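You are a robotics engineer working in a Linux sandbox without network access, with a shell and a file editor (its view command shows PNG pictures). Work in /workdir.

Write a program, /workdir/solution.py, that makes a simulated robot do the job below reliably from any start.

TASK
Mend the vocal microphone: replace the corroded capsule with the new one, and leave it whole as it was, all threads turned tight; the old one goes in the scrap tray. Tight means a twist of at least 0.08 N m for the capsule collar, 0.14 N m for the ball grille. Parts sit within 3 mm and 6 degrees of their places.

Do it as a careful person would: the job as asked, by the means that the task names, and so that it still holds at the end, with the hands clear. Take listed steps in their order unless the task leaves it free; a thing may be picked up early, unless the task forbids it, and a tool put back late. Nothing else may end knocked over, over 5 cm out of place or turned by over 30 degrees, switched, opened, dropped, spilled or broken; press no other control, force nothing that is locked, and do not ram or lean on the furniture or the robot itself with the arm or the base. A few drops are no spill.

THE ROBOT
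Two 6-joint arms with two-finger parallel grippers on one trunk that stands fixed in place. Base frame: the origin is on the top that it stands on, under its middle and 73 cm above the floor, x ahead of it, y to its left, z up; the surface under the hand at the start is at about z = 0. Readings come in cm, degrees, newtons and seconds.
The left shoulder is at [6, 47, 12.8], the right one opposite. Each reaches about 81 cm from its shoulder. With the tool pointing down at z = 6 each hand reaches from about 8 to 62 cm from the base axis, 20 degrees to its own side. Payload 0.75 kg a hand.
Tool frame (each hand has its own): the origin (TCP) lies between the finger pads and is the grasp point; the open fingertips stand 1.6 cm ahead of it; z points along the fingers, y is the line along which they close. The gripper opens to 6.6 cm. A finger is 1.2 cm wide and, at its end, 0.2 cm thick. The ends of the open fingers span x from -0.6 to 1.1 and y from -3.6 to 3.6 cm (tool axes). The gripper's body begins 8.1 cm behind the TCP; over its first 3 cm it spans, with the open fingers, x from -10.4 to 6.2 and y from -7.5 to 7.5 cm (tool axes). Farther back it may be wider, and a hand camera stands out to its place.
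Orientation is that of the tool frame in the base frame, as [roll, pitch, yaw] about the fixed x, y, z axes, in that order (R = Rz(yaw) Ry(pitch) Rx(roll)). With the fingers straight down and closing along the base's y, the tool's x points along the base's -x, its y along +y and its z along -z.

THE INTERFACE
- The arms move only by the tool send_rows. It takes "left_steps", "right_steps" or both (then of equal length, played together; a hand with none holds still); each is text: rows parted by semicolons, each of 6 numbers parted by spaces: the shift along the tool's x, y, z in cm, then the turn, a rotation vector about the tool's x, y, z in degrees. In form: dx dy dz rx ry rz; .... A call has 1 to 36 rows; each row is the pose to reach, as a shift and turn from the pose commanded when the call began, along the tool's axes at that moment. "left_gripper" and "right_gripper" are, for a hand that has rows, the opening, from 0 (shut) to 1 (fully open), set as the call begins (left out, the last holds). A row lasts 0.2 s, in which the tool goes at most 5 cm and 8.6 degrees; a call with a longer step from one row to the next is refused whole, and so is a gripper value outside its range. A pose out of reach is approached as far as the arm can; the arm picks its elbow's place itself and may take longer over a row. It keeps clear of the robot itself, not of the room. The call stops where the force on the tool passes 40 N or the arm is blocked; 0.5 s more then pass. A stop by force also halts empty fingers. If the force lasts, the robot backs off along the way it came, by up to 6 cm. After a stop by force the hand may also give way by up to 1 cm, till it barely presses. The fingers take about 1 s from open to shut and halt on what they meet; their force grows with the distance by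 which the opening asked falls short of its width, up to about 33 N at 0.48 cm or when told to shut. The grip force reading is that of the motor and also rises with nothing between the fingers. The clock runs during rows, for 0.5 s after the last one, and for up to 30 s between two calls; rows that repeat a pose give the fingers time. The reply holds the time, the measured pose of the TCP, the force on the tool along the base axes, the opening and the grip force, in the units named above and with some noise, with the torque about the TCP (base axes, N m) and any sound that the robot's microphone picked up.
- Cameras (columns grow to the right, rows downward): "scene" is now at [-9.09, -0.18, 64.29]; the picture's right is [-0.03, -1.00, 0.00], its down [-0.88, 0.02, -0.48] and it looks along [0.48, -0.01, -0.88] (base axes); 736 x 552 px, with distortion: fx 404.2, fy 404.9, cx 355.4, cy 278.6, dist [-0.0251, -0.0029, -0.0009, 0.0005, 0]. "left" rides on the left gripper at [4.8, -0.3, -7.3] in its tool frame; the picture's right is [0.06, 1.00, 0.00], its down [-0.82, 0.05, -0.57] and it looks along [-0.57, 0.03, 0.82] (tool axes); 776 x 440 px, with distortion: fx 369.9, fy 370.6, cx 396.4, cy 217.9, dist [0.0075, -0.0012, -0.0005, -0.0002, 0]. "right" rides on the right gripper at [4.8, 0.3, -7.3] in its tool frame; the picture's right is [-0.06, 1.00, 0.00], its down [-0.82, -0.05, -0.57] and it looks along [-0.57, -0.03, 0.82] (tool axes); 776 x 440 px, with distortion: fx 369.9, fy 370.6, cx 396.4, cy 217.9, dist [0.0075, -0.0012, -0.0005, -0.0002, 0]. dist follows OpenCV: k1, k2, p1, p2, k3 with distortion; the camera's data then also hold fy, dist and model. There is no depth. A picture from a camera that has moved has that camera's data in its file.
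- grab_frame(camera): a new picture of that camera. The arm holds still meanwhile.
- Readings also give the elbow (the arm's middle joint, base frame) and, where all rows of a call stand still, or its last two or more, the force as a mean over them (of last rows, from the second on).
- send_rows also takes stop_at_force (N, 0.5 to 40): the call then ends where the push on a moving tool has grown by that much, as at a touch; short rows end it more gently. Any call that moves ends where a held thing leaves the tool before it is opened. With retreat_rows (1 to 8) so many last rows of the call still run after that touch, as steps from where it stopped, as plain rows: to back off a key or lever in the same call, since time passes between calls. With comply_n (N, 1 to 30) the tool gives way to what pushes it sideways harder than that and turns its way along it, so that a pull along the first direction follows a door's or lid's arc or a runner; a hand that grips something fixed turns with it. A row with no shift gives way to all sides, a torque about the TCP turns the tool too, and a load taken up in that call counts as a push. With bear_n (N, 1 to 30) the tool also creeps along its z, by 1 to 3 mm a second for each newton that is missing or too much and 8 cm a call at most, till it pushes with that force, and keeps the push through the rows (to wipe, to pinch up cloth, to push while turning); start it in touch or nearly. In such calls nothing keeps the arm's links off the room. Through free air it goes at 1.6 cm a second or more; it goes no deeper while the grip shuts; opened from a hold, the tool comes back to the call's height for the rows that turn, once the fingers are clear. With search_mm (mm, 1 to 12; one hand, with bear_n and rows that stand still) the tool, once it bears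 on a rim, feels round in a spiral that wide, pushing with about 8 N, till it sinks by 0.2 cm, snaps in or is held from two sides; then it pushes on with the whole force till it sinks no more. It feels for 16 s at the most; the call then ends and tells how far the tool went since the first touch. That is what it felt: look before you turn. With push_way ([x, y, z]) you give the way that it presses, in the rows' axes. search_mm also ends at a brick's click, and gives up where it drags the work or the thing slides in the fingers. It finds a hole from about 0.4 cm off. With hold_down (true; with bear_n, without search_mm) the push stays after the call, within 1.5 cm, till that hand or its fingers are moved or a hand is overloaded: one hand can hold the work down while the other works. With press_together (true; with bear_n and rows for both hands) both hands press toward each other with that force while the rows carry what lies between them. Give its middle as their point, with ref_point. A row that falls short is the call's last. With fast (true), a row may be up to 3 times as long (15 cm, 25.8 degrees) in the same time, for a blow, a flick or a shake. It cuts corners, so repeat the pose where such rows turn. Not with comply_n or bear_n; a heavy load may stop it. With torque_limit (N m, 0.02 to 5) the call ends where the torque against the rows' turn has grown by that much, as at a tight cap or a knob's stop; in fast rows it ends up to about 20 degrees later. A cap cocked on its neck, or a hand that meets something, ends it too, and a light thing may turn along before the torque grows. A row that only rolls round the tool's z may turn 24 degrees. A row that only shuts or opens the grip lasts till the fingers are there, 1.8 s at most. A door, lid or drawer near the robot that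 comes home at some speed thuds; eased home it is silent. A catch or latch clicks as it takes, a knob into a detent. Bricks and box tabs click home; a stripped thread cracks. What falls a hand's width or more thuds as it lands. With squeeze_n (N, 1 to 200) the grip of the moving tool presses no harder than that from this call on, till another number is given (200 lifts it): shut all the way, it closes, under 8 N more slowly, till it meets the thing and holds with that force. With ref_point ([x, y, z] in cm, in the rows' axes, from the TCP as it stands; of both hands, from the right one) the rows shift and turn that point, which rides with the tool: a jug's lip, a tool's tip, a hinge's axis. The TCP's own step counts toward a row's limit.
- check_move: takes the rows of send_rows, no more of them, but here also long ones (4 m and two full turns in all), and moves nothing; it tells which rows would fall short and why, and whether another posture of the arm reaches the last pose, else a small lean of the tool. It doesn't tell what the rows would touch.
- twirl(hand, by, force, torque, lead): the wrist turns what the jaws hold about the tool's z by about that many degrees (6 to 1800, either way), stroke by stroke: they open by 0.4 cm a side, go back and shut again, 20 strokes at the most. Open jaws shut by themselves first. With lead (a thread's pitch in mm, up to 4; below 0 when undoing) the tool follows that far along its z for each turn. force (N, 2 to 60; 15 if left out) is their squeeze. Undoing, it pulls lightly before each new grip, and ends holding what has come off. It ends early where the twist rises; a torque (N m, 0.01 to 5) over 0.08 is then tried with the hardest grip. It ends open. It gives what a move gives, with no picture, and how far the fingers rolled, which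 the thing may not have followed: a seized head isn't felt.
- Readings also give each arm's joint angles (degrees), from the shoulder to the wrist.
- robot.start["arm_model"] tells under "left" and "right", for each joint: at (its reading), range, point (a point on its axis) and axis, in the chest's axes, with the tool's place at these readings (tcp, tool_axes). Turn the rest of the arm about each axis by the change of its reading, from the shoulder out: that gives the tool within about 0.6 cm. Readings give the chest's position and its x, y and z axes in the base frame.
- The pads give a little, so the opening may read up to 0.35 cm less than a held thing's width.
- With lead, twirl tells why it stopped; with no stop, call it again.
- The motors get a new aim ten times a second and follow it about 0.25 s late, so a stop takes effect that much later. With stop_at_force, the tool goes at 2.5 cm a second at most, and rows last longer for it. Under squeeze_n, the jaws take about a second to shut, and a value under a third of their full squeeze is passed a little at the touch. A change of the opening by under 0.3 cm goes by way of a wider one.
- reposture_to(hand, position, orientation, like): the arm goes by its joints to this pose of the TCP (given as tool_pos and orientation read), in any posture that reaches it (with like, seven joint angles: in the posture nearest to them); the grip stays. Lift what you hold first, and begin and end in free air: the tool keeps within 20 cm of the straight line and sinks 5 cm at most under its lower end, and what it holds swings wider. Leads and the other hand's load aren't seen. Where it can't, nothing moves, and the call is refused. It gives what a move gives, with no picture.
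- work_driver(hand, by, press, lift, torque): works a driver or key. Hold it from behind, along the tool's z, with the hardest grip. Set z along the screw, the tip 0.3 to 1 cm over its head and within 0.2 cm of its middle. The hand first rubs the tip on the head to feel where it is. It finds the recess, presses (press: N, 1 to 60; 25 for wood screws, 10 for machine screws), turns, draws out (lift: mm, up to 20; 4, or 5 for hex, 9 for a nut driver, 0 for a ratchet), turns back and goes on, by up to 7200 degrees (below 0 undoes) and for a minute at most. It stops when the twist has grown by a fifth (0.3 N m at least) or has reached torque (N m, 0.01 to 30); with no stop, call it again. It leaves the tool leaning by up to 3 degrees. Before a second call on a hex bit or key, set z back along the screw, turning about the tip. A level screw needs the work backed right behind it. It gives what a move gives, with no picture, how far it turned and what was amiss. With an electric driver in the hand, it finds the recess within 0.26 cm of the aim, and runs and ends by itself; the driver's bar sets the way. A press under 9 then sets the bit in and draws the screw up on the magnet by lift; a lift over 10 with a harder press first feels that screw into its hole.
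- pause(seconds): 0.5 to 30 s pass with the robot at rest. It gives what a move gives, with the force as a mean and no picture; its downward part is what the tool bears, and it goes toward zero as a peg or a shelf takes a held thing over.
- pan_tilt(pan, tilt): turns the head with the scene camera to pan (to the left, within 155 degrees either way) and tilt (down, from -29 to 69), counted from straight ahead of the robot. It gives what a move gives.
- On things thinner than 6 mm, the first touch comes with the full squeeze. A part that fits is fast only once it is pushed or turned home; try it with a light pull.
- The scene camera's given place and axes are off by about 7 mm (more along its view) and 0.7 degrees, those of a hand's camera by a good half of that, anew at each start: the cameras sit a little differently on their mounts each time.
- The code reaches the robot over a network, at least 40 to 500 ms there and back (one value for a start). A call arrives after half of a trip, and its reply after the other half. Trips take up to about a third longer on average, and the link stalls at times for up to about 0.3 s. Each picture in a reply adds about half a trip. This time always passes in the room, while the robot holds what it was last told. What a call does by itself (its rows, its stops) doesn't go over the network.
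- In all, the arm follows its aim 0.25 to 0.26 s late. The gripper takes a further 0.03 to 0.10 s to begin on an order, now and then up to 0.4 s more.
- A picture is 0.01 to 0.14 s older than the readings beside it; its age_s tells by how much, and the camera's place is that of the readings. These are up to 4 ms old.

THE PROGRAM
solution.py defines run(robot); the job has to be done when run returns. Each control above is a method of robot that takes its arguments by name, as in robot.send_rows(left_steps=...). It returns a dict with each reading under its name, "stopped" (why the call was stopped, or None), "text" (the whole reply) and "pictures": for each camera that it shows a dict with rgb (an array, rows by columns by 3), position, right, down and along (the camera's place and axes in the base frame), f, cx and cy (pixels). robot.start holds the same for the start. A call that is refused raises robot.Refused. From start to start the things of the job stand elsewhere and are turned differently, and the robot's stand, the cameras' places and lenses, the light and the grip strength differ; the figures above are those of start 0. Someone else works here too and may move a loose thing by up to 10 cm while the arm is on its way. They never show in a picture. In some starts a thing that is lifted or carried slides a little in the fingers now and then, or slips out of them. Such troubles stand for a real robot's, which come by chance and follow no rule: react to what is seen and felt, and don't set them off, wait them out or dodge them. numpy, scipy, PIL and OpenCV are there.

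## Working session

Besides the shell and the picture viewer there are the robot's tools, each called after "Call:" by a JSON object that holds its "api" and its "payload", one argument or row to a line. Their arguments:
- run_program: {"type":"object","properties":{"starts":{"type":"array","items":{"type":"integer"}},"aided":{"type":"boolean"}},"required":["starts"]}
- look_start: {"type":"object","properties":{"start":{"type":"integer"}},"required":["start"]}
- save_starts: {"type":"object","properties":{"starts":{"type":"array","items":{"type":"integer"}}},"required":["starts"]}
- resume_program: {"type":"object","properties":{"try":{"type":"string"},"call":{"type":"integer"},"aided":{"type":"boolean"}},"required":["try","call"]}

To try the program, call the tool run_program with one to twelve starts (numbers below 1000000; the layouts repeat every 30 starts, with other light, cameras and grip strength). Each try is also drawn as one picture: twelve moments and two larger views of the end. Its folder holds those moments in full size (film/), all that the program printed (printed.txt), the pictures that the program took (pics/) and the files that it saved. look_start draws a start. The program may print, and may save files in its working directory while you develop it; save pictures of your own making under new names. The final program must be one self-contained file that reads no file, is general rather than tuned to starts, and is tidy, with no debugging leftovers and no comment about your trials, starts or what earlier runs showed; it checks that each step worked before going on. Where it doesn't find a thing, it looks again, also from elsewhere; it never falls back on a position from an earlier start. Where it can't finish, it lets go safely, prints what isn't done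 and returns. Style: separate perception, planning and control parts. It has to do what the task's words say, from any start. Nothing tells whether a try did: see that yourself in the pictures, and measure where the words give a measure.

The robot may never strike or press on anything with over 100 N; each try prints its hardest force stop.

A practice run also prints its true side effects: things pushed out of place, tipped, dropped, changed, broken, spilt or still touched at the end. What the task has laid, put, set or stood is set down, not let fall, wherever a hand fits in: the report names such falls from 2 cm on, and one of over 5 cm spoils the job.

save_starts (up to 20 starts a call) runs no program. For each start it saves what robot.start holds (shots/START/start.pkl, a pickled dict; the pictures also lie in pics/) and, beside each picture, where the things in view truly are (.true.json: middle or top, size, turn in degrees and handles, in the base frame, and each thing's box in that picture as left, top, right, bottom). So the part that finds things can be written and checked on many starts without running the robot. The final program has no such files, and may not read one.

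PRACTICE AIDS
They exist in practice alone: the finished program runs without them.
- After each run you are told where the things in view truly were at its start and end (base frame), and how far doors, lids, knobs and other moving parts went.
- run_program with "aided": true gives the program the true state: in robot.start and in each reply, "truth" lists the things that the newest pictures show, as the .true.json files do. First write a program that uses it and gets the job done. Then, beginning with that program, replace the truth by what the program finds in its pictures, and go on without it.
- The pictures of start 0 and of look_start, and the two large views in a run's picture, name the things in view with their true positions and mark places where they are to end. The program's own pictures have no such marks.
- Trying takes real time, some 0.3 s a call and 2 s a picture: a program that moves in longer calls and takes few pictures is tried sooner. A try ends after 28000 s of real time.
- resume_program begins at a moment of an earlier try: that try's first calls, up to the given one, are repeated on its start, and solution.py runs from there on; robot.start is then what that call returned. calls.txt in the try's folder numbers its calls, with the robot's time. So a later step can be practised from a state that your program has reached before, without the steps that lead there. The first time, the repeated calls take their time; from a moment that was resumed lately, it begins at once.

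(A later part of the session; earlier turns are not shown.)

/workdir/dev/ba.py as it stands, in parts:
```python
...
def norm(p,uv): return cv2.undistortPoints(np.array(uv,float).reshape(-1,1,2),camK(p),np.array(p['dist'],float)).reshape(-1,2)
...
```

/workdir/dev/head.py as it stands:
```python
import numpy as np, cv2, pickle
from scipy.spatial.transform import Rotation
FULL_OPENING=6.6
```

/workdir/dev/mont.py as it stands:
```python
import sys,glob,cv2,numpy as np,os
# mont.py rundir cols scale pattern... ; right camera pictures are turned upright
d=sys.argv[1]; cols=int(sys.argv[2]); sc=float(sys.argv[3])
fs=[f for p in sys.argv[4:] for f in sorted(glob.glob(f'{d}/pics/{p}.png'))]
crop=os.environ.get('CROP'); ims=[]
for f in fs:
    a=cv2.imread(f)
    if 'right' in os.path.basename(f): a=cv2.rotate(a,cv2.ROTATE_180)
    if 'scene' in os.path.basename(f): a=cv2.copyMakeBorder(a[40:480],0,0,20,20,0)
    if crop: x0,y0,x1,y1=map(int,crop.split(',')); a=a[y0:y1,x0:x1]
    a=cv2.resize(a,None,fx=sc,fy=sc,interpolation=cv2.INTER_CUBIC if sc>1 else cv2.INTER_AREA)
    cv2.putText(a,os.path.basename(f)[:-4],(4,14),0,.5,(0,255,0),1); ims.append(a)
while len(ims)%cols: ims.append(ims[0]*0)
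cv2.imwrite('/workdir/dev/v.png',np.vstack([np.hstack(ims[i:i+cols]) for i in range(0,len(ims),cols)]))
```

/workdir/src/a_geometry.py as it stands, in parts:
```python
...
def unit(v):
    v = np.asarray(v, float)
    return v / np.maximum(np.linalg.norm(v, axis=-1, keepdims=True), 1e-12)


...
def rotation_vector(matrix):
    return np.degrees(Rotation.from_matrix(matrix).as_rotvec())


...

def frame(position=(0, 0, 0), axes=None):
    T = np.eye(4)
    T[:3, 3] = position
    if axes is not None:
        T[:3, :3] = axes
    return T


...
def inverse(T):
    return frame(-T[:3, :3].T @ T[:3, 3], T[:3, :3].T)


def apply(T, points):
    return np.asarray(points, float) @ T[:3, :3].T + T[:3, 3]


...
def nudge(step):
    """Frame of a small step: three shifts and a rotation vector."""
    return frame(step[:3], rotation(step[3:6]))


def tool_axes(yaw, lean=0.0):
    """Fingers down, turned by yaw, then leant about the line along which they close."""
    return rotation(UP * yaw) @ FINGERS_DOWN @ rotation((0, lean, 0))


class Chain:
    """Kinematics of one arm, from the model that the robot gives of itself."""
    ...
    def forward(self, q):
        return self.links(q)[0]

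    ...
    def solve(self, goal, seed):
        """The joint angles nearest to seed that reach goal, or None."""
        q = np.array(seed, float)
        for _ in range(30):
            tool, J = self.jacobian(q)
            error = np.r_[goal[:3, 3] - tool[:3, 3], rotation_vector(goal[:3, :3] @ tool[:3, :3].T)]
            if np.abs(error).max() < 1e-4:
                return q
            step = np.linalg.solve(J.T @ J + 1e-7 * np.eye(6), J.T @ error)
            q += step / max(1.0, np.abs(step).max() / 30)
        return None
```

```bash
cd /workdir && cat > src/d_arm.py <<'E'
# ======================================================================
# Control: the arm
# ======================================================================

class Arm:
    """Moves the left arm to true poses, in spite of its joints' offsets, softness and friction."""

    def __init__(self, robot):
        self.robot = robot
        self.chain = Chain(robot.start, "left")
        self.offsets = np.zeros(6)
        self._take(robot.start)
        self.aim = self.joints.copy()

    def _take(self, reply):
        self.reply = reply
        axes = Rotation.from_euler("xyz", self._read("orientation"), degrees=True).as_matrix()
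        rough = self._read("joint angles")[Chain.JOINTS]
        fine = self.chain.solve(frame(self._read("tool_pos"), axes), rough)
        self.joints = rough if fine is None else fine

    def _read(self, name):
        return np.array(self.reply["left_" + name], float)

    @property
    def width(self):
        return float(self._read("gripper_width"))

    @property
    def push(self):
        """The upward force on the tool."""
        return float(self._read("ft_force")[2])

    @property
    def twist(self):
        """The torque against a roll of the tool in the way that tightens."""
        return float(-self._read("ft_torque") @ self.pose[:3, 2])

    @property
    def pose(self):
        return self.pose_at(self.joints)

    def pose_at(self, q):
        return self.chain.forward(q + self.offsets)

    def joints_for(self, goal, seed=None):
        seed = self.joints if seed is None else seed
        q = self.chain.solve(goal, seed + self.offsets)
        return None if q is None else q - self.offsets

    def play(self, aims, **options):
        """Sends joint aims as rows, 36 to a call. Tells why the arm stopped, if it did."""
        for first in range(0, len(aims), 36):
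            part = aims[first:first + 36]
            origin = inverse(self.chain.forward(self.aim))
            steps = [origin @ self.chain.forward(q) for q in part]
            rows = [np.r_[T[:3, 3], rotation_vector(T[:3, :3])] for T in steps]
            text = "; ".join(" ".join(f"{v:.4f}" for v in row) for row in rows)
            self._take(self.robot.send_rows(left_steps=text, **options))
            stopped = self.reply["stopped"]
            if stopped:
                self.aim = self._aim_after(stopped, [self.aim, *part])
                return stopped
            self.aim = np.array(part[-1])
        return None

    def _aim_after(self, stop, aims):
        """A stop leaves the command either on the rows' line or at the measured pose."""
        if "line" not in stop:
            return self.joints.copy()
        line = np.concatenate([np.linspace(a, b, 12) for a, b in zip(aims, aims[1:])])
        here = self.chain.forward(self.joints)
        return min(line, key=lambda q: np.linalg.norm(difference(self.chain.forward(q), here) * [5, 5, 5, 1, 1, 1]))

    def glide(self, aim, step=3.0, turn=7.0, rest=0, **options):
        """Takes the command to a joint aim in even rows."""
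        rows = 1
        while True:
            aims = np.linspace(self.aim, aim, rows + 1)
            poses = [self.chain.forward(q) for q in aims]
            moves = np.array([difference(a, b) for a, b in zip(poses, poses[1:])])
            excess = max(np.linalg.norm(moves[:, :3], axis=1).max() / step,
                         np.linalg.norm(moves[:, 3:], axis=1).max() / turn,
                         np.abs(aims[1] - aims[0]).max() / turn)
            if excess <= 1:
                return self.play([*aims[1:]] + [aims[-1]] * rest, **options)
            rows = int(np.ceil(rows * excess))
E
cat >> src/a_geometry.py <<'E'
E
python3 - <<'E'
s=open('/workdir/src/a_geometry.py').read()
s=s.replace('''def tool_axes(yaw''','''def difference(a, b):
    """The shift and the rotation vector, along the base axes, that take frame a to frame b."""
    return np.r_[b[:3, 3] - a[:3, 3], rotation_vector(b[:3, :3] @ a[:3, :3].T)]


def tool_axes(yaw''')
s=s.replace('''error = np.r_[goal[:3, 3] - tool[:3, 3], rotation_vector(goal[:3, :3] @ tool[:3, :3].T)]''','error = difference(tool, goal)')
open('/workdir/src/a_geometry.py','w').write(s)
E
cat > dev/rec.py <<'E'
class Rec:
    """dev: records calls"""
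    def __init__(s,robot): s._r=robot; s.start=robot.start; s.Refused=robot.Refused; s.log=[]; s.tag=''
    def __getattr__(s,n):
        def f(**k):
            r=getattr(s._r,n)(**k); e={a:b for a,b in r.items() if a!='pictures'}
            if r.get('pictures'): e['pictures']={c:{**p,'rgb':cv2.imencode('.png',p['rgb'])[1]} for c,p in r['pictures'].items()}
            s.log.append((n,k,e,s.tag)); return r
        return f
    def dump(s,**k): pickle.dump(dict(start=dict(s.start),log=s.log,**k),open('log.pkl','wb'))
E
cat dev/head.py src/a_geometry.py src/d_arm.py dev/rec.py > solution.py && cat >> solution.py <<'E'
SWEEP=[((21,30,26),0,20),((12,22,25),10,25),((16,15,24),70,10),((14,8,24),0,15),((20,2,24),-35,0),((20,1,24),-90,0),((18,16,25),-75,18),((26,8,24),-140,0),((26,19,24),-185,10),((22,30,24),-110,15),((17,28,24),-45,-15)]
def run(robot):
    robot=Rec(robot); arm=Arm(robot)
    T={t['name']:t for t in robot.start['truth']}
    def look(P,tag):
        q=arm.joints_for(P)
        if q is None: print('no ik',tag); return
        robot.tag=tag; s=arm.glide(q,rest=1); r=robot.grab_frame(camera='left')
        for t in r['truth']: T[t['name']]=t
        if s: print(tag,s)
    for p,y,l in SWEEP: look(frame(p,tool_axes(y,l)),'sweep')
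    m=np.array([*T['ball grille']['centre'][:2],0])
    for y in (-140,-65,10): look(frame(m+[0,0,22.5],tool_axes(y,0)),'mic')
    look(frame(m+[-3,12,22],tool_axes(-70,0)),'via')
    look(frame(m+[-4,12,13],tool_axes(-70,-20)),'low')
    look(frame((20,30,12),tool_axes(-40,0)),'low')
    look(frame((20,30,9),tool_axes(-170,0)),'low')
    look(frame((20,30,23),tool_axes(-65,0)),'via')
    robot.dump()
E
```

```text
(no output)
```

Call:
{"api": "run_program", "payload": {
  "starts": [0,1,3,17,21,22],
  "aided": true
}}

```text
start 0: the program ran to its end; ended at 64 s after 38 calls; force stops 0; side effects: none; picture: runs/024_start0/film.png
truly, at the start (base frame, cm): new capsule middle [20.2, 18.7, 2.0], turned 160.0 degrees; ball grille middle [19.8, 0.0, 15.1], turned -90.0 degrees; scrap tray top [18.8, -13.9, 0.4], turned -82.0 degrees; long block middle [24.8, -35.5, 4.0], turned -83.0 degrees; extra long block middle [40.8, -35.5, 5.3], turned -91.0 degrees; diffuser frame middle [27.3, -52.0, 1.6], turned -90.0 degrees; capsule stand middle [16.8, 13.0, 1.3], turned -90.0 degrees; short block middle [32.8, -35.5, 1.5], turned -91.0 degrees; microphone leaflet middle [48.1, 2.4, 13.3], turned -85.0 degrees; extra long block middle [32.8, -27.5, 5.3], turned -85.0 degrees; long block middle [24.8, -27.5, 4.0], turned -94.0 degrees; short block middle [16.8, -35.5, 1.5], turned -83.0 degrees; diffuser leaflet middle [56.7, -52.0, 13.3], turned -90.0 degrees; medium block middle [24.8, -68.5, 2.8], turned -99.0 degrees; medium block middle [16.8, -27.5, 2.8], turned -88.0 degrees; short block middle [40.8, -27.5, 1.5], turned -94.0 degrees
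truly, at the end (base frame, cm): new capsule middle [20.2, 18.7, 2.0], turned 160.0 degrees; ball grille middle [19.8, 0.0, 15.1], turned -90.0 degrees; scrap tray top [18.8, -13.9, 0.4], turned -82.0 degrees; capsule stand middle [16.8, 13.0, 1.3], turned -90.0 degrees; long block middle [24.8, -35.5, 4.0], turned -83.0 degrees; extra long block middle [40.8, -35.5, 5.3], turned -91.0 degrees; diffuser frame middle [27.3, -52.0, 1.6], turned -90.0 degrees; short block middle [32.8, -35.5, 1.5], turned -91.0 degrees; extra long block middle [32.8, -27.5, 5.3], turned -85.0 degrees; long block middle [24.8, -27.5, 4.0], turned -94.0 degrees; short block middle [16.8, -35.5, 1.5], turned -83.0 degrees; diffuser leaflet middle [56.7, -52.0, 13.3], turned -90.0 degrees; medium block middle [24.8, -68.5, 2.8], turned -99.0 degrees; medium block middle [16.8, -27.5, 2.8], turned -88.0 degrees; short block middle [40.8, -27.5, 1.5], turned -94.0 degrees; microphone leaflet middle [48.1, 2.4, 13.3], turned -85.0 degrees

start 1: the program ran to its end; ended at 60 s after 38 calls; force stops 0; side effects: none; picture: runs/024_start1/film.png
truly, at the start (base frame, cm): new capsule middle [14.5, 26.0, 2.0], turned 81.0 degrees; ball grille middle [14.8, 5.0, 15.1], turned -90.0 degrees; scrap tray top [16.8, -10.4, 0.4], turned -73.0 degrees; microphone leaflet middle [40.5, 13.5, 13.3], turned -81.0 degrees; diffuser leaflet middle [51.7, -47.0, 13.3], turned -90.0 degrees; diffuser frame middle [22.3, -47.0, 1.6], turned -90.0 degrees; extra long block middle [35.8, -30.5, 5.3], turned -91.0 degrees; long block middle [19.8, -30.5, 4.0], turned -83.0 degrees; short block middle [27.8, -30.5, 1.5], turned -91.0 degrees; medium block middle [19.8, -63.5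, 2.8], turned -99.0 degrees; capsule stand middle [11.8, 18.0, 1.3], turned -90.0 degrees; extra long block middle [27.8, -22.5, 5.3], turned -85.0 degrees; long block middle [19.8, -22.5, 4.0], turned -94.0 degrees; short block middle [11.8, -30.5, 1.5], turned -83.0 degrees; short block middle [35.8, -22.5, 1.5], turned -94.0 degrees; medium block middle [11.8, -22.5, 2.8], turned -88.0 degrees
truly, at the end (base frame, cm): new capsule middle [14.5, 26.0, 2.0], turned 81.0 degrees; ball grille middle [14.8, 5.0, 15.1], turned -90.0 degrees; scrap tray top [16.8, -10.4, 0.4], turned -73.0 degrees; capsule stand middle [11.8, 18.0, 1.3], turned -90.0 degrees; microphone leaflet middle [40.5, 13.5, 13.3], turned -81.0 degrees; diffuser leaflet middle [51.7, -47.0, 13.3], turned -90.0 degrees; extra long block middle [35.8, -30.5, 5.3], turned -91.0 degrees; diffuser frame middle [22.3, -47.0, 1.6], turned -90.0 degrees; long block middle [19.8, -30.5, 4.0], turned -83.0 degrees; short block middle [27.8, -30.5, 1.5], turned -91.0 degrees; medium block middle [19.8, -63.5, 2.8], turned -99.0 degrees; extra long block middle [27.8, -22.5, 5.3], turned -85.0 degrees; long block middle [19.8, -22.5, 4.0], turned -94.0 degrees; short block middle [11.8, -30.5, 1.5], turned -83.0 degrees; short block middle [35.8, -22.5, 1.5], turned -94.0 degrees; medium block middle [11.8, -22.5, 2.8], turned -88.0 degrees

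start 3: the program ran to its end; ended at 54 s after 38 calls; force stops 0; side effects: none; picture: runs/024_start3/film.png
truly, at the start (base frame, cm): new capsule middle [26.3, 1.6, 2.0], turned -20.0 degrees; ball grille middle [19.8, 0.0, 15.1], turned -90.0 degrees; scrap tray top [22.3, -13.1, 0.4], turned -67.0 degrees; extra long block middle [40.8, -35.5, 5.3], turned -91.0 degrees; diffuser leaflet middle [56.7, -52.0, 13.3], turned -90.0 degrees; capsule stand middle [16.8, 13.0, 1.3], turned -90.0 degrees; short block middle [32.8, -35.5, 1.5], turned -91.0 degrees; diffuser frame middle [27.3, -52.0, 1.6], turned -90.0 degrees; microphone leaflet middle [47.3, -0.1, 13.3], turned -74.0 degrees; long block middle [24.8, -35.5, 4.0], turned -83.0 degrees; extra long block middle [32.8, -27.5, 5.3], turned -85.0 degrees; short block middle [40.8, -27.5, 1.5], turned -94.0 degrees; long block middle [24.8, -27.5, 4.0], turned -94.0 degrees; medium block middle [24.8, -68.5, 2.8], turned -99.0 degrees; short block middle [16.8, -35.5, 1.5], turned -83.0 degrees; scrap tray middle [22.3, -13.1, 1.4], turned -67.0 degrees
truly, at the end (base frame, cm): new capsule middle [26.3, 1.6, 2.0], turned -20.0 degrees; ball grille middle [19.8, 0.0, 15.1], turned -90.0 degrees; scrap tray top [22.3, -13.1, 0.4], turned -67.0 degrees; extra long block middle [40.8, -35.5, 5.3], turned -91.0 degrees; diffuser leaflet middle [56.7, -52.0, 13.3], turned -90.0 degrees; capsule stand middle [16.8, 13.0, 1.3], turned -90.0 degrees; short block middle [32.8, -35.5, 1.5], turned -91.0 degrees; diffuser frame middle [27.3, -52.0, 1.6], turned -90.0 degrees; long block middle [24.8, -35.5, 4.0], turned -83.0 degrees; extra long block middle [32.8, -27.5, 5.3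], turned -85.0 degrees; short block middle [40.8, -27.5, 1.5], turned -94.0 degrees; long block middle [24.8, -27.5, 4.0], turned -94.0 degrees; medium block middle [24.8, -68.5, 2.8], turned -99.0 degrees; short block middle [16.8, -35.5, 1.5], turned -83.0 degrees; medium block middle [16.8, -27.5, 2.8], turned -88.0 degrees; microphone leaflet middle [47.3, -0.1, 13.3], turned -74.0 degrees

start 17: the program ran to its end; ended at 56 s after 38 calls; force stops 0; side effects: none; picture: runs/024_start17/film.png
truly, at the start (base frame, cm): new capsule middle [9.1, 12.7, 1.0], turned 172.0 degrees; ball grille middle [19.8, 10.0, 15.1], turned -90.0 degrees; scrap tray top [18.2, -5.3, 0.4], turned -91.0 degrees; diffuser leaflet middle [56.7, -42.0, 13.3], turned -90.0 degrees; diffuser frame middle [27.3, -42.0, 1.6], turned -90.0 degrees; extra long block middle [40.8, -25.5, 5.3], turned -91.0 degrees; medium block middle [24.8, -58.5, 2.8], turned -99.0 degrees; microphone leaflet middle [49.5, 13.0, 13.3], turned -80.0 degrees; short block middle [32.8, -25.5, 1.5], turned -91.0 degrees; long block middle [24.8, -25.5, 4.0], turned -83.0 degrees; extra long block middle [32.8, -17.5, 5.3], turned -85.0 degrees; short block middle [40.8, -17.5, 1.5], turned -94.0 degrees; long block middle [24.8, -17.5, 4.0], turned -94.0 degrees; short block middle [16.8, -25.5, 1.5], turned -83.0 degrees; capsule stand middle [9.8, 20.1, 1.3], turned -93.0 degrees
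truly, at the end (base frame, cm): new capsule middle [9.1, 12.7, 1.0], turned 172.0 degrees; ball grille middle [19.8, 10.0, 15.1], turned -90.0 degrees; scrap tray top [18.2, -5.3, 0.4], turned -91.0 degrees; capsule stand middle [9.8, 20.1, 1.3], turned -93.0 degrees; diffuser leaflet middle [56.7, -42.0, 13.3], turned -90.0 degrees; diffuser frame middle [27.3, -42.0, 1.6], turned -90.0 degrees; extra long block middle [40.8, -25.5, 5.3], turned -91.0 degrees; medium block middle [24.8, -58.5, 2.8], turned -99.0 degrees; short block middle [32.8, -25.5, 1.5], turned -91.0 degrees; microphone leaflet middle [49.5, 13.0, 13.3], turned -80.0 degrees; long block middle [24.8, -25.5, 4.0], turned -83.0 degrees; extra long block middle [32.8, -17.5, 5.3], turned -85.0 degrees; short block middle [40.8, -17.5, 1.5], turned -94.0 degrees; long block middle [24.8, -17.5, 4.0], turned -94.0 degrees; short block middle [16.8, -25.5, 1.5], turned -83.0 degrees; scrap tray middle [18.2, -5.3, 1.4], turned -91.0 degrees

start 21: the program ran to its end; ended at 60 s after 38 calls; force stops 0; side effects: none; picture: runs/024_start21/film.png
truly, at the start (base frame, cm): new capsule middle [19.8, 5.5, 2.9], turned -63.0 degrees; ball grille middle [19.8, 10.0, 15.1], turned -90.0 degrees; scrap tray top [13.3, -3.4, 0.4], turned -86.0 degrees; diffuser frame middle [27.3, -42.0, 1.6], turned -90.0 degrees; microphone leaflet middle [45.2, 13.5, 13.3], turned -74.0 degrees; capsule stand middle [16.8, 23.0, 1.3], turned -90.0 degrees; diffuser leaflet middle [56.7, -42.0, 13.3], turned -90.0 degrees; long block middle [24.8, -25.5, 4.0], turned -83.0 degrees; extra long block middle [40.8, -25.5, 5.3], turned -91.0 degrees; short block middle [32.8, -25.5, 1.5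], turned -91.0 degrees; short block middle [16.8, -25.5, 1.5], turned -83.0 degrees; extra long block middle [32.8, -17.5, 5.3], turned -85.0 degrees; long block middle [24.8, -17.5, 4.0], turned -94.0 degrees; medium block middle [16.8, -17.5, 2.8], turned -88.0 degrees; short block middle [40.8, -17.5, 1.5], turned -94.0 degrees
truly, at the end (base frame, cm): new capsule middle [19.8, 5.5, 2.9], turned -63.0 degrees; ball grille middle [19.8, 10.0, 15.1], turned -90.0 degrees; scrap tray top [13.3, -3.4, 0.4], turned -86.0 degrees; capsule stand middle [16.8, 23.0, 1.3], turned -90.0 degrees; diffuser frame middle [27.3, -42.0, 1.6], turned -90.0 degrees; microphone leaflet middle [45.2, 13.5, 13.3], turned -74.0 degrees; diffuser leaflet middle [56.7, -42.0, 13.3], turned -90.0 degrees; long block middle [24.8, -25.5, 4.0], turned -83.0 degrees; extra long block middle [40.8, -25.5, 5.3], turned -91.0 degrees; short block middle [32.8, -25.5, 1.5], turned -91.0 degrees; short block middle [16.8, -25.5, 1.5], turned -83.0 degrees; extra long block middle [32.8, -17.5, 5.3], turned -85.0 degrees; scrap tray middle [13.3, -3.4, 1.4], turned -86.0 degrees; long block middle [24.8, -17.5, 4.0], turned -94.0 degrees; medium block middle [16.8, -17.5, 2.8], turned -88.0 degrees; short block middle [40.8, -17.5, 1.5], turned -94.0 degrees

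start 22: the program ran to its end; ended at 56 s after 38 calls; force stops 0; side effects: none; picture: runs/024_start22/film.png
truly, at the start (base frame, cm): new capsule middle [24.3, 7.5, 1.0], turned 17.0 degrees; ball grille middle [19.8, 0.0, 15.1], turned -90.0 degrees; scrap tray top [23.6, -17.1, 0.4], turned -69.0 degrees; extra long block middle [40.8, -35.5, 5.3], turned -91.0 degrees; diffuser leaflet middle [56.7, -52.0, 13.3], turned -90.0 degrees; microphone leaflet middle [50.6, 9.2, 13.3], turned -75.0 degrees; short block middle [32.8, -35.5, 1.5], turned -91.0 degrees; diffuser frame middle [27.3, -52.0, 1.6], turned -90.0 degrees; capsule stand middle [16.8, 13.0, 1.3], turned -90.0 degrees; long block middle [24.8, -35.5, 4.0], turned -83.0 degrees; extra long block middle [32.8, -27.5, 5.3], turned -85.0 degrees; short block middle [40.8, -27.5, 1.5], turned -94.0 degrees; long block middle [24.8, -27.5, 4.0], turned -94.0 degrees; medium block middle [24.8, -68.5, 2.8], turned -99.0 degrees; scrap tray middle [23.6, -17.1, 1.4], turned -69.0 degrees; short block middle [16.8, -35.5, 1.5], turned -83.0 degrees
truly, at the end (base frame, cm): new capsule middle [24.3, 7.5, 1.0], turned 17.0 degrees; ball grille middle [19.8, 0.0, 15.1], turned -90.0 degrees; scrap tray top [23.6, -17.1, 0.4], turned -69.0 degrees; extra long block middle [40.8, -35.5, 5.3], turned -91.0 degrees; diffuser leaflet middle [56.7, -52.0, 13.3], turned -90.0 degrees; capsule stand middle [16.8, 13.0, 1.3], turned -90.0 degrees; short block middle [32.8, -35.5, 1.5], turned -91.0 degrees; diffuser frame middle [27.3, -52.0, 1.6], turned -90.0 degrees; long block middle [24.8, -35.5, 4.0], turned -83.0 degrees; extra long block middle [32.8, -27.5, 5.3],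 turned -85.0 degrees; short block middle [40.8, -27.5, 1.5], turned -94.0 degrees; long block middle [24.8, -27.5, 4.0], turned -94.0 degrees; medium block middle [24.8, -68.5, 2.8], turned -99.0 degrees; short block middle [16.8, -35.5, 1.5], turned -83.0 degrees; microphone leaflet middle [50.6, 9.2, 13.3], turned -75.0 degrees; medium block middle [16.8, -27.5, 2.8], turned -88.0 degrees
```

```bash
cd /workdir && ls -la runs/024_start*/log.pkl && cat runs/024_start*/printed.txt
python3 dev/mont.py runs/024_start21 4 0.6 '00[1-9]_left' '0[1-9]*_left'
```

```text
-rw-r--r-- 1 agent agent 10916360 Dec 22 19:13 runs/024_start0/log.pkl
-rw-r--r-- 1 agent agent 11092650 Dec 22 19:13 runs/024_start1/log.pkl
-rw-r--r-- 1 agent agent 10854716 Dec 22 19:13 runs/024_start17/log.pkl
-rw-r--r-- 1 agent agent 11511813 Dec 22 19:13 runs/024_start21/log.pkl
-rw-r--r-- 1 agent agent 10688999 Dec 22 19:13 runs/024_start22/log.pkl
-rw-r--r-- 1 agent agent 10619656 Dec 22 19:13 runs/024_start3/log.pkl
```

View /workdir/dev/v.png

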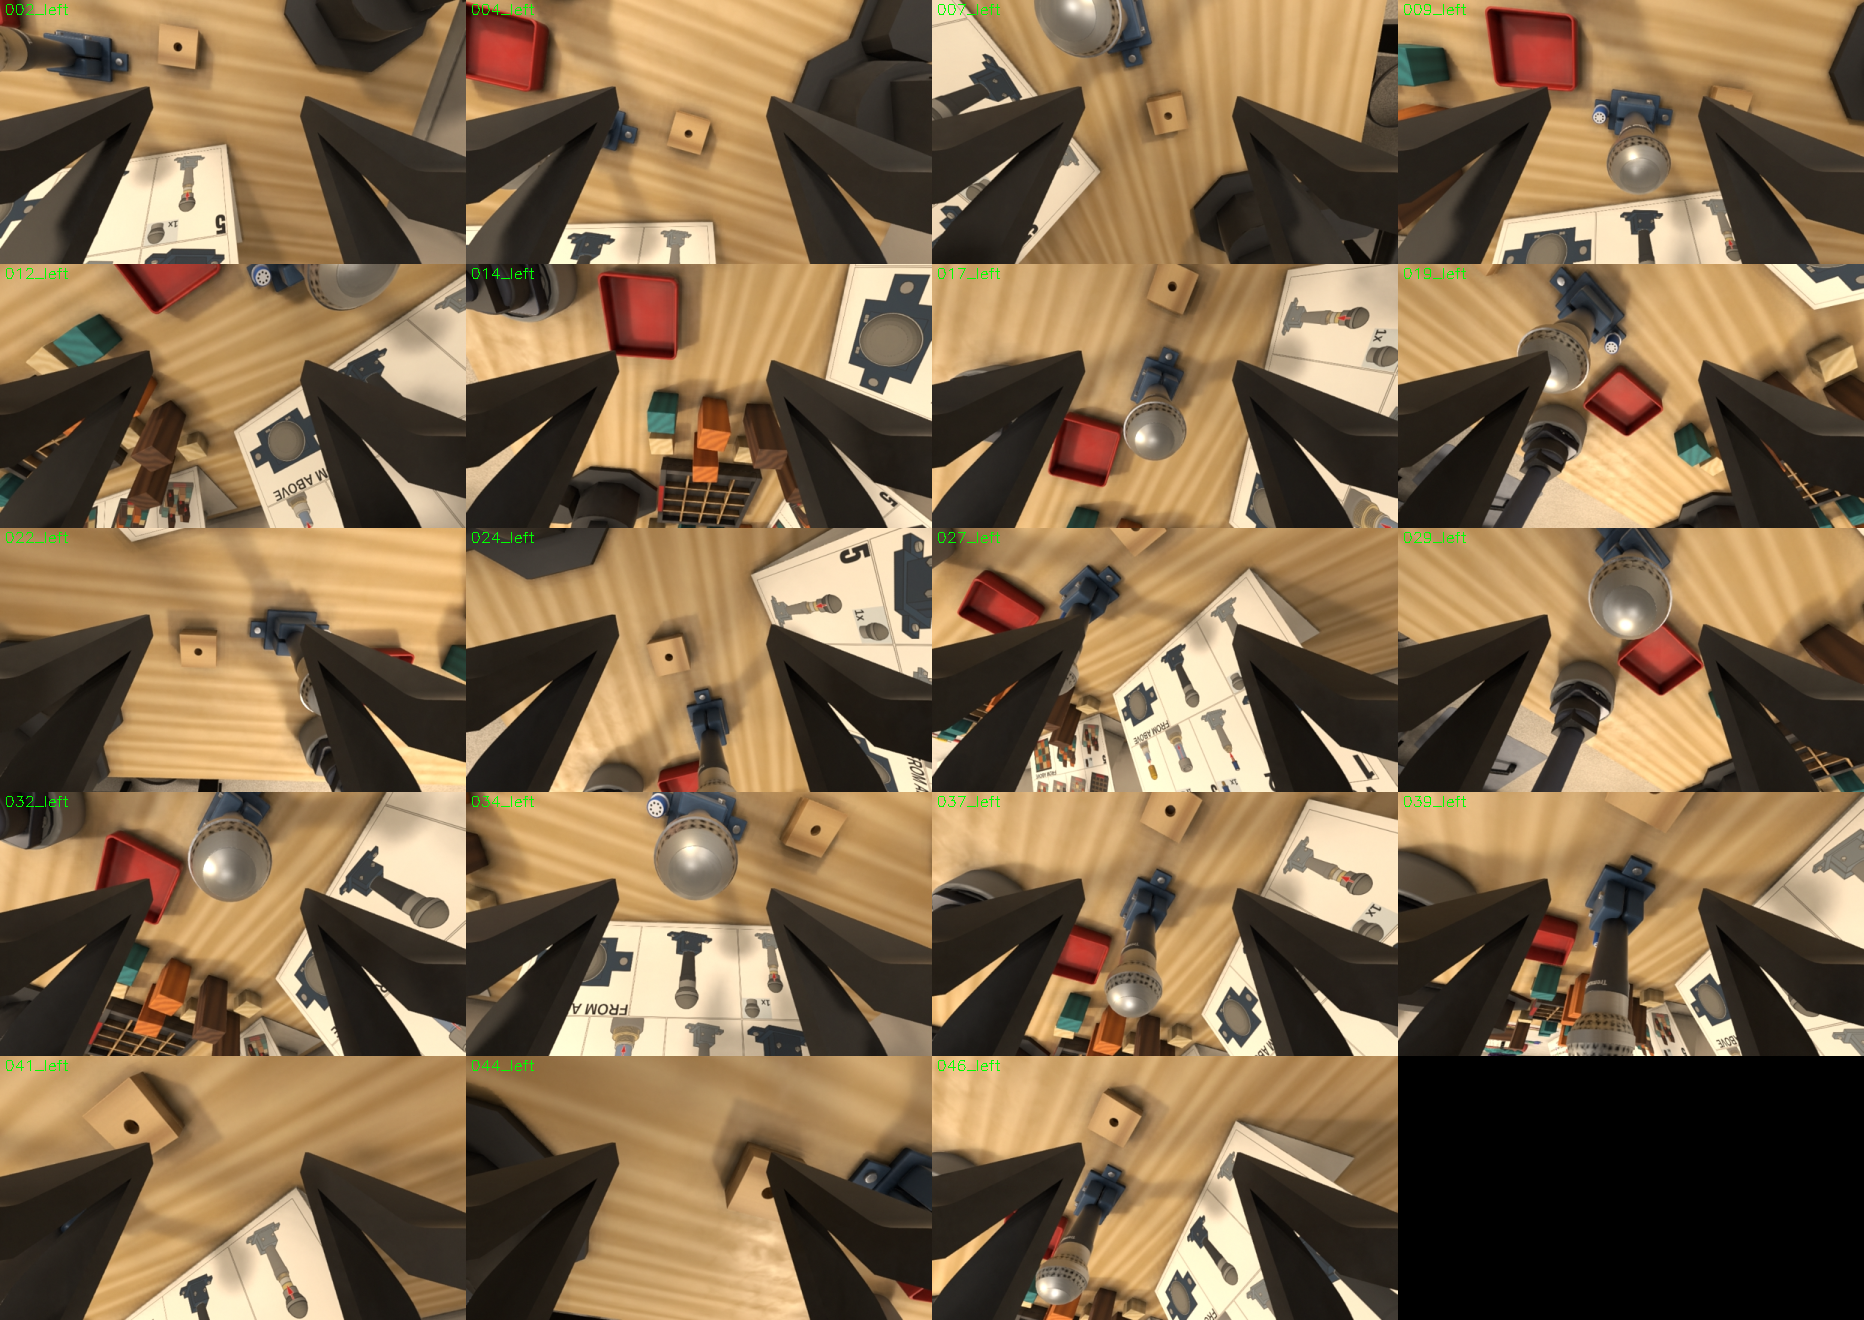

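```bash
cd /workdir && cat > src/c1_views.py <<'E'
# ======================================================================
# Perception: pictures and self-calibration
# ======================================================================

class Rig:
    """Where the hand and its camera truly are for given joint readings."""

    def __init__(self, start):
        self.chain = Chain(start, "left")
        self.given_mount = inverse(read_pose(start)) @ self.camera_frame(start["pictures"]["left"])
        self.set_errors(np.zeros(11))

    @staticmethod
    def camera_frame(picture):
        axes = np.array([picture["right"], picture["down"], picture["along"]], float).T
        return frame(picture["position"], Rotation.from_matrix(axes).as_matrix())

    def set_errors(self, errors):
        """The offsets of all joints but the first, then the camera's shift and turn on its mount."""
        self.errors = errors
        self.offsets = np.r_[0.0, errors[:5]]
        self.mount = self.given_mount @ nudge(errors[5:])

    def tool(self, joints):
        return self.chain.forward(joints + self.offsets)

    def joints_for(self, pose, seed):
        q = self.chain.solve(pose, seed + self.offsets)
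        return None if q is None else q - self.offsets


class View:
    """A picture of the hand camera, freed of distortion, and the place from which it was taken."""

    def __init__(self, picture, rig, joints, width):
        self.rig, self.width = rig, width
        self.focal = np.array([picture["f"], picture.get("fy", picture["f"])], float)
        self.centre = np.array([picture["cx"], picture["cy"]], float)
        K = np.array([[self.focal[0], 0, self.centre[0]], [0, self.focal[1], self.centre[1]], [0, 0, 1]])
        self.size = picture["rgb"].shape[1::-1]
        maps = cv2.initUndistortRectifyMap(K, np.array(picture.get("dist", [0.0] * 5), float), None, K,
                                           self.size, cv2.CV_32FC1)
        self.rgb = cv2.remap(picture["rgb"], *maps, cv2.INTER_CUBIC, borderMode=cv2.BORDER_REPLICATE)
        exact = rig.chain.solve(rig.camera_frame(picture) @ inverse(rig.given_mount), joints)
        self.joints = joints if exact is None else exact

    @property
    def tool(self):
        return self.rig.tool(self.joints)

    @property
    def pose(self):
        return self.tool @ self.rig.mount

    def pixels(self, local):
        """Pixels of points given in the camera's frame."""
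        return local[..., :2] / np.maximum(local[..., 2:], 0.1) * self.focal + self.centre

    def project(self, points):
        return self.pixels(apply(inverse(self.pose), points))

    def rays(self, pixels):
        """Directions in the camera's frame."""
        flat = (np.asarray(pixels, float) - self.centre) / self.focal
        return unit(np.concatenate([flat, np.ones_like(flat[..., :1])], axis=-1))

    @cached_property
    def clear(self):
        """Mask of the pixels that the fingers don't cover."""
        mask = np.ones(self.size[::-1], np.uint8)
        for side in (-1, 1):
            corners = [(sx * x, side * (self.width / 2 + y), z) for z, x, thick in FINGER
                       for sx in (-1, 1) for y in (0, thick)]
            outline = cv2.convexHull(self.pixels(apply(inverse(self.rig.mount), corners)).astype(np.int32))
            cv2.fillConvexPoly(mask, outline, 0)
        mask[[0, -1]] = mask[:, [0, -1]] = 0
        return cv2.erode(mask, np.ones((9, 9), np.uint8)) > 0

    @cached_property
    def features(self):
        grey = cv2.cvtColor(self.rgb, cv2.COLOR_RGB2GRAY)
        mask = cv2.erode(self.clear.astype(np.uint8), np.ones((15, 15), np.uint8))
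        sift = cv2.SIFT_create(1500, contrastThreshold=0.008, enable_precise_upscale=True)
        keys, marks = sift.detectAndCompute(grey, mask)
        small = [i for i, key in enumerate(keys) if key.size < 10]
        if not small:
            return np.zeros((0, 3)), np.zeros((0, 128))
        return self.rays([keys[i].pt for i in small]), np.sqrt(marks[small] / marks[small].sum(1, keepdims=True))


def match_features(a, b):
    """Index pairs of the features that two views share, judged by their looks alone."""
    if min(len(a.features[0]), len(b.features[0])) < 2:
        return np.zeros((0, 2), int)
    distance = np.sqrt(np.maximum(2 - 2 * a.features[1] @ b.features[1].T, 0))
    own, other = np.arange(len(distance)), distance.argmin(1)
    best, second = np.partition(distance, 1, axis=1)[:, :2].T
    return np.c_[own, other][(best < 0.8 * second) & (distance.argmin(0)[other] == own)]


class Calibration:
    """Finds the joints' offsets and the camera's place on the hand from features seen in many views."""

    SPREAD = np.array([3.0] * 5 + [0.5] * 3 + [0.6] * 3)

    def __init__(self, rig, views):
        self.rig, self.views = rig, views
        self.first = np.cumsum([0] + [len(view.features[0]) for view in views])
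        self.rays = np.concatenate([view.features[0] for view in views])
        self.owner = np.repeat(np.arange(len(views)), np.diff(self.first))
        self.pairs = np.concatenate([match_features(views[i], views[j]) + self.first[[i, j]]
                                     for i in range(len(views)) for j in range(i)])
        self.scale = views[0].focal[0]

    def _lines(self, features):
        poses = np.array([view.pose for view in self.views])[self.owner[features]]
        return poses[:, :3, 3], np.einsum("nij,nj->ni", poses[:, :3, :3], self.rays[features])

    def _gaps(self, pairs):
        """How many pixels the two lines of sight of each pair miss each other by."""
        (p, a), (q, b) = self._lines(pairs[:, 0]), self._lines(pairs[:, 1])
        na, nb = np.cross(q - p, a), np.cross(q - p, b)
        return self.scale * (na * b).sum(1) / np.sqrt((na * na).sum(1) + (nb * nb).sum(1) + 1e-9)

    def _intersect(self, features, track):
        """The point of each track, and each feature's miss of it in pixels."""
        origins, ways = self._lines(features)
        across = np.eye(3) - ways[:, :, None] * ways[:, None, :]
        weights = np.ones(len(track))
        for _ in range(2):
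            A, b = np.zeros((track.max() + 1, 3, 3)), np.zeros((track.max() + 1, 3, 1))
            np.add.at(A, track, across * weights[:, None, None])
            np.add.at(b, track, across @ origins[:, :, None] * weights[:, None, None])
            points = np.linalg.solve(A + 1e-12 * np.eye(3), b)[:, :, 0]
            weights = 1 / np.maximum(((points[track] - origins) ** 2).sum(1), 1.0)
        return points, self.scale * (unit(points[track] - origins) - ways)

    def _adjust(self, misses, tolerance):
        def residuals(errors):
            self.rig.set_errors(errors)
            miss = misses().ravel() / tolerance
            return np.r_[np.sign(miss) * np.sqrt(np.log1p(miss ** 2)), errors / self.SPREAD]

        found = least_squares(residuals, self.rig.errors.copy(), diff_step=None, x_scale=self.SPREAD, max_nfev=12)
        self.rig.set_errors(found.x)

    def _tracks(self, pairs):
        count = len(self.rays)
        graph = coo_matrix((np.ones(len(pairs)), pairs.T), shape=(count, count))
        label = connected_components(graph, directed=False)[1]
        features = np.flatnonzero(np.bincount(label)[label] >= 3)
        return features, np.unique(label[features], return_inverse=True)[1]

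    def run(self):
        """Sets the rig's errors, and returns the points that were seen."""
        for tolerance in (15, 5, 2, 0.7):
            pairs = self.pairs[np.abs(self._gaps(self.pairs)) < 5 * tolerance]
            self._adjust(lambda: self._gaps(pairs), tolerance)
        self.pair_errors = self.rig.errors.copy()
        features, track = self._tracks(self.pairs[np.abs(self._gaps(self.pairs)) < 1.2])
        for limit in (6, 2.5, 1.5):
            misses = np.linalg.norm(self._intersect(features, track)[1], axis=1)
            good = np.bincount(track, misses > limit)[track] == 0
            kept, numbers = features[good], np.unique(track[good], return_inverse=True)[1]
            self._adjust(lambda: self._intersect(kept, numbers)[1], 0.4)
        self.kept, self.numbers = kept, numbers
        return self._intersect(kept, numbers)[0]
E
cat >> src/a_geometry.py <<'E'


def read_pose(reply):
    axes = Rotation.from_euler("xyz", reply["left_orientation"], degrees=True).as_matrix()
    return frame(reply["left_tool_pos"], axes)
E
cat > dev/head.py <<'E'
import pickle
from functools import cached_property

import cv2
import numpy as np
from scipy.optimize import least_squares
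from scipy.sparse import coo_matrix
from scipy.sparse.csgraph import connected_components
from scipy.spatial.transform import Rotation
FULL_OPENING=6.6
FINGER=[(1.6,0.6,0.25),(-4.3,2.9,2.2)]
E
cat > dev/load.py <<'E'
import glob,os,time,sys
for _f in ['/workdir/dev/head.py']+sorted(glob.glob('/workdir/src/*.py')): exec(compile(open(_f).read(),_f,'exec'))
np.set_printoptions(precision=2,suppress=True,linewidth=200)
def load(path,rig=None):
    d=pickle.load(open(path if path.endswith('pkl') else path+'/log.pkl','rb')); rig=rig or Rig(d['start']); views=[]; last=d['start']
    for i,(n,k,r,tag) in enumerate(d['log']):
        if n=='grab_frame':
            if 'left' not in r['pictures']: continue
            p=dict(r['pictures']['left']); p['rgb']=cv2.imdecode(p['rgb'],1)
            v=View(p,rig,np.array(last['left_joint angles'])[Chain.JOINTS],last['left_gripper_width']); v.tag=tag; v.call=i+1; v.truth={t['name']:t for t in r.get('truth',[])}; views.append(v)
        elif 'left_tool_pos' in r: last=r
    return d,rig,views
def show(ims,cols,name='v.png',sc=1):
    ims=[cv2.resize(a,None,fx=sc,fy=sc,interpolation=cv2.INTER_AREA) if sc!=1 else a for a in ims]
    while len(ims)%cols: ims.append(ims[0]*0)
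    cv2.imwrite('/workdir/dev/'+name,np.vstack([np.hstack(ims[i:i+cols]) for i in range(0,len(ims),cols)])[:,:,::-1])
E
cat > dev/t_cal.py <<'E'
from load import *
for s in sys.argv[1:]:
    d,rig,views=load(f'../runs/024_start{s}')
    for name,vs in [('all',views),('sweep',views[:11]),('odd',views[::2]),('even',views[1::2])]:
        t=time.time(); rig.set_errors(np.zeros(11)); c=Calibration(rig,vs); P=c.run()
        m=np.linalg.norm(c._intersect(c.kept,c.numbers)[1],axis=1); low=P[(abs(P[:,2])<0.35)&(P[:,0]<35)]
        print(s,name,len(c.pairs),len(P),'med %.2f'%np.median(m),rig.errors,'table',len(low),'%.2f'%np.median(low[:,2]),'%.1fs'%(time.time()-t))
        if name=='all': print('   pairs only',c.pair_errors,np.bincount(c.owner[c.kept]))
ims=[]
for v in views[:4]:
    a=v.rgb.copy(); a[~v.clear]=a[~v.clear]//2+[0,60,0]; ims.append(a)
show(ims,2)
E
cd dev && python3 t_cal.py 0 1 3 17 21 22
```

```text
0 all 3973 171 med 0.32 [ 0.22 -0.5  -0.34 -0.78  0.55  0.34 -0.25 -0.14 -0.    0.26  0.11] table 26 0.03 7.0s
   pairs only [ 0.08 -0.43 -0.33 -0.84  0.56  0.34 -0.25 -0.14  0.01  0.26  0.1 ] [28 17 10 51 63 28 27 21  8 27 89  9 49 43 75 33 25  1 66]
0 sweep 1201 46 med 0.31 [ 0.11 -0.52 -0.34 -0.79  0.53  0.36 -0.2  -0.16  0.07  0.24  0.09] table 9 0.17 2.3s
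0 odd 1342 84 med 0.24 [ 0.28 -0.42 -0.36 -0.85  0.64  0.35 -0.25 -0.14  0.01  0.25  0.09] table 8 -0.04 2.2s
0 even 586 23 med 0.34 [ 0.18 -0.31 -0.37 -0.97  0.66  0.29 -0.27 -0.05  0.12  0.31  0.14] table 3 -0.24 1.9s
1 all 4616 208 med 0.29 [ 0.23 -0.28 -3.6  -0.21  1.15 -0.24  0.17  0.54 -0.09  0.09  0.05] table 21 0.20 5.7s
   pairs only [ 0.16 -0.2  -3.6  -0.27  1.16 -0.25  0.17  0.53 -0.09  0.1   0.05] [43 40 38 61 73 39 53 25 36 62 97  4 25 66 45 33 40  1 60]
1 sweep 1819 101 med 0.27 [ 0.74 -0.4  -3.59 -0.13  1.16 -0.25  0.21  0.53 -0.05  0.09  0.05] table 14 0.09 2.7s
1 odd 1443 85 med 0.26 [ 0.58 -0.34 -3.57 -0.17  1.17 -0.26  0.16  0.54 -0.12  0.12  0.07] table 6 0.14 2.5s
1 even 798 16 med 0.21 [-0.26 -0.32 -3.67 -0.11  1.13 -0.18  0.23  0.51  0.01  0.01 -0.02] table 0 nan 2.3s
3 all 4032 223 med 0.38 [ 0.58  0.16 -3.08  1.28  0.07 -0.1  -0.49  0.08  0.21 -0.56 -0.38] table 35 0.00 8.2s
   pairs only [ 0.53  0.21 -3.1   1.23  0.07 -0.11 -0.51  0.1   0.2  -0.55 -0.37] [ 27  13  33 104 101  68  53  48  14  19  69  12  56  77  78  44  24   0  60]
3 sweep 1386 78 med 0.30 [-0.29  0.27 -3.03  1.31  0.04 -0.11 -0.53  0.15  0.2  -0.54 -0.37] table 7 0.28 3.4s
3 odd 1139 84 med 0.33 [ 0.01  0.3  -3.08  1.39  0.16 -0.1  -0.54  0.12  0.17 -0.59 -0.4 ] table 6 0.13 2.7s
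3 even 801 42 med 0.32 [-1.05  0.47 -3.    1.28  0.02 -0.07 -0.45 -0.01  0.22 -0.6  -0.41] table 0 nan 2.3s
17 all 4281 193 med 0.40 [-0.95  0.69 -3.68  2.85  0.9   0.15 -0.09 -0.94  0.12  0.1   0.  ] table 4 0.14 9.1s
   pairs only [-0.81  0.6  -3.67  2.94  0.9   0.18 -0.14 -0.95  0.02  0.09 -0.01] [50 24  7 50 63 22 70 25 13 61 69 11 38 51 85 38 52  1 51]
17 sweep 1428 88 med 0.42 [-0.77  0.76 -3.54  2.83  0.91  0.2  -0.18 -0.95 -0.05  0.09 -0.01] table 0 nan 3.5s
17 odd 1421 107 med 0.37 [-0.91  0.48 -3.65  3.11  1.05  0.16 -0.12 -0.91  0.1   0.11 -0.  ] table 0 nan 3.1s
17 even 692 18 med 0.27 [ 1.6   0.22 -4.08  2.49  0.79  0.12 -0.64 -0.68 -0.44  0.18  0.07] table 0 nan 2.5s
21 all 5541 272 med 0.33 [ 0.32 -0.27 -0.03  0.01  4.56  0.46 -0.2   0.18  0.22  0.03 -0.27] table 42 0.09 9.0s
   pairs only [ 0.28 -0.23 -0.08 -0.05  4.51  0.48 -0.23  0.17  0.18 -0.   -0.29] [ 75  48  31  52  56  27  95  17  24  74 105  10  66  75 125  61  75   0  99]
21 sweep 1681 97 med 0.34 [ 0.92 -0.39 -0.05 -0.    4.53  0.47 -0.2   0.14  0.19  0.04 -0.26] table 23 -0.11 3.1s
21 odd 1959 160 med 0.29 [ 0.34 -0.39 -0.03  0.15  4.56  0.47 -0.23  0.21  0.18  0.02 -0.28] table 13 0.08 2.9s
21 even 843 26 med 0.42 [-1.59  0.33 -0.13 -0.49  4.25  0.56 -0.45  0.24 -0.06 -0.03 -0.31] table 1 -0.24 2.2s
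22 all 3901 175 med 0.37 [ 0.59 -0.68  3.71  0.19  1.6   0.29  0.12 -0.23 -0.11 -0.37 -0.38] table 20 0.09 7.6s
   pairs only [ 0.8  -0.62  3.72  0.08  1.58  0.26  0.12 -0.22 -0.1  -0.34 -0.36] [41  4 10 45 64 31 60 20 18 39 52  6 52 34 74 35 31  0 57]
22 sweep 1247 57 med 0.36 [ 0.58 -0.72  3.65  0.28  1.61  0.31  0.12 -0.22 -0.11 -0.42 -0.42] table 10 0.07 3.0s
22 odd 1293 90 med 0.30 [ 0.3  -0.74  3.66  0.28  1.56  0.3   0.08 -0.21 -0.12 -0.38 -0.39] table 10 0.19 2.8s
22 even 633 7 med 0.25 [-0.14  0.07  3.94 -0.18  1.67  0.25  0.2  -0.36 -0.08 -0.37 -0.38] table 4 -0.14 2.2s
numpy/_core/fromnumeric.py:3860: RuntimeWarning: Mean of empty slice.
  return _methods._mean(a, axis=axis, dtype=dtype,
numpy/_core/_methods.py:144: RuntimeWarning: invalid value encountered in scalar divide
  ret = ret.dtype.type(ret / rcount)
```

View /workdir/dev/v.png

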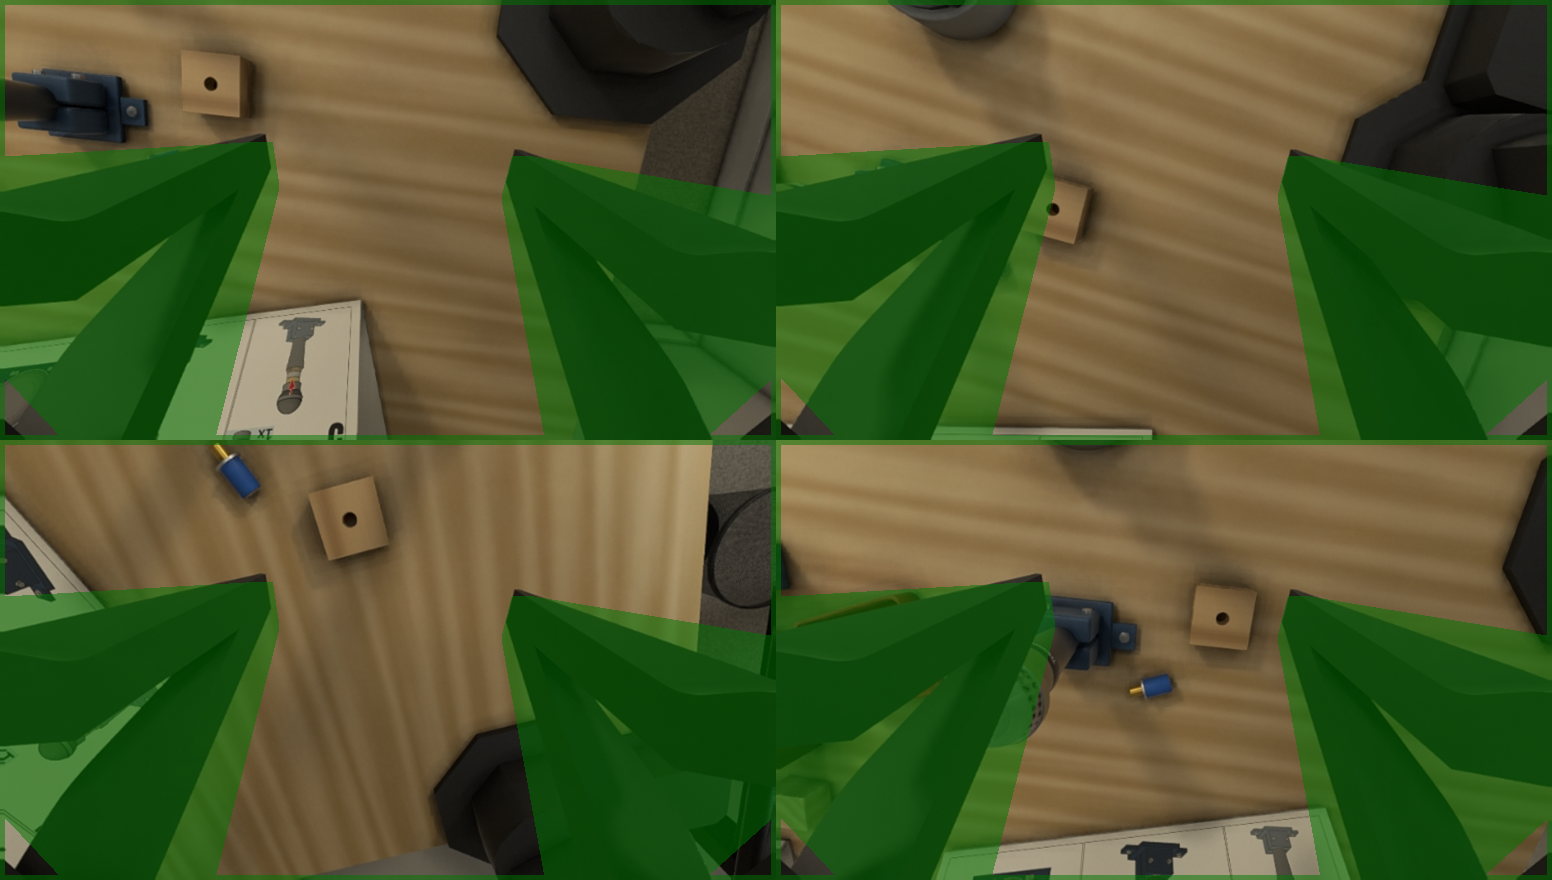

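```bash
cd /workdir/dev && cat > t_fing.py <<'E'
from load import *
E={}
ims=[]
for s in [0,1,3,17,21,22]:
    d,rig,views=load(f'../runs/024_start{s}'); Calibration(rig,views).run(); E[s]=rig.errors
    G=np.percentile([v.rgb.max(2) for v in views],80,axis=0).astype(np.float32); v=views[0]; w=np.mean([v.width for v in views])
    # render the silhouette into the plane y=+-w/2 (tool x,z)
    row=[]
    for side in(-1,1):
        X,Z=np.meshgrid(np.arange(-2,2.5,.0125),np.arange(-2.5,2.5,.0125)); P=np.stack([X,X*0+side*w/2,Z],-1)
        uv=v.pixels(apply(inverse(rig.mount),P)).astype(np.float32); a=cv2.remap(G,uv[...,0],uv[...,1],cv2.INTER_CUBIC)
        a=cv2.cvtColor(np.clip(a*1.6,0,255).astype(np.uint8),cv2.COLOR_GRAY2RGB)
        for x in(-.6,0,.6): a[:,int((x+2)/.0125)]=(255,0,0)
        for z in(0,1.6): a[int((z+2.5)/.0125)]=(0,255,0)
        cv2.putText(a,f'{s} {side}',(4,16),0,.6,(0,0,255),2); ims.append(a)
pickle.dump(E,open('cal24.pkl','wb')); show(ims,4)
E
python3 t_fing.py
```

```text
(no output)
```

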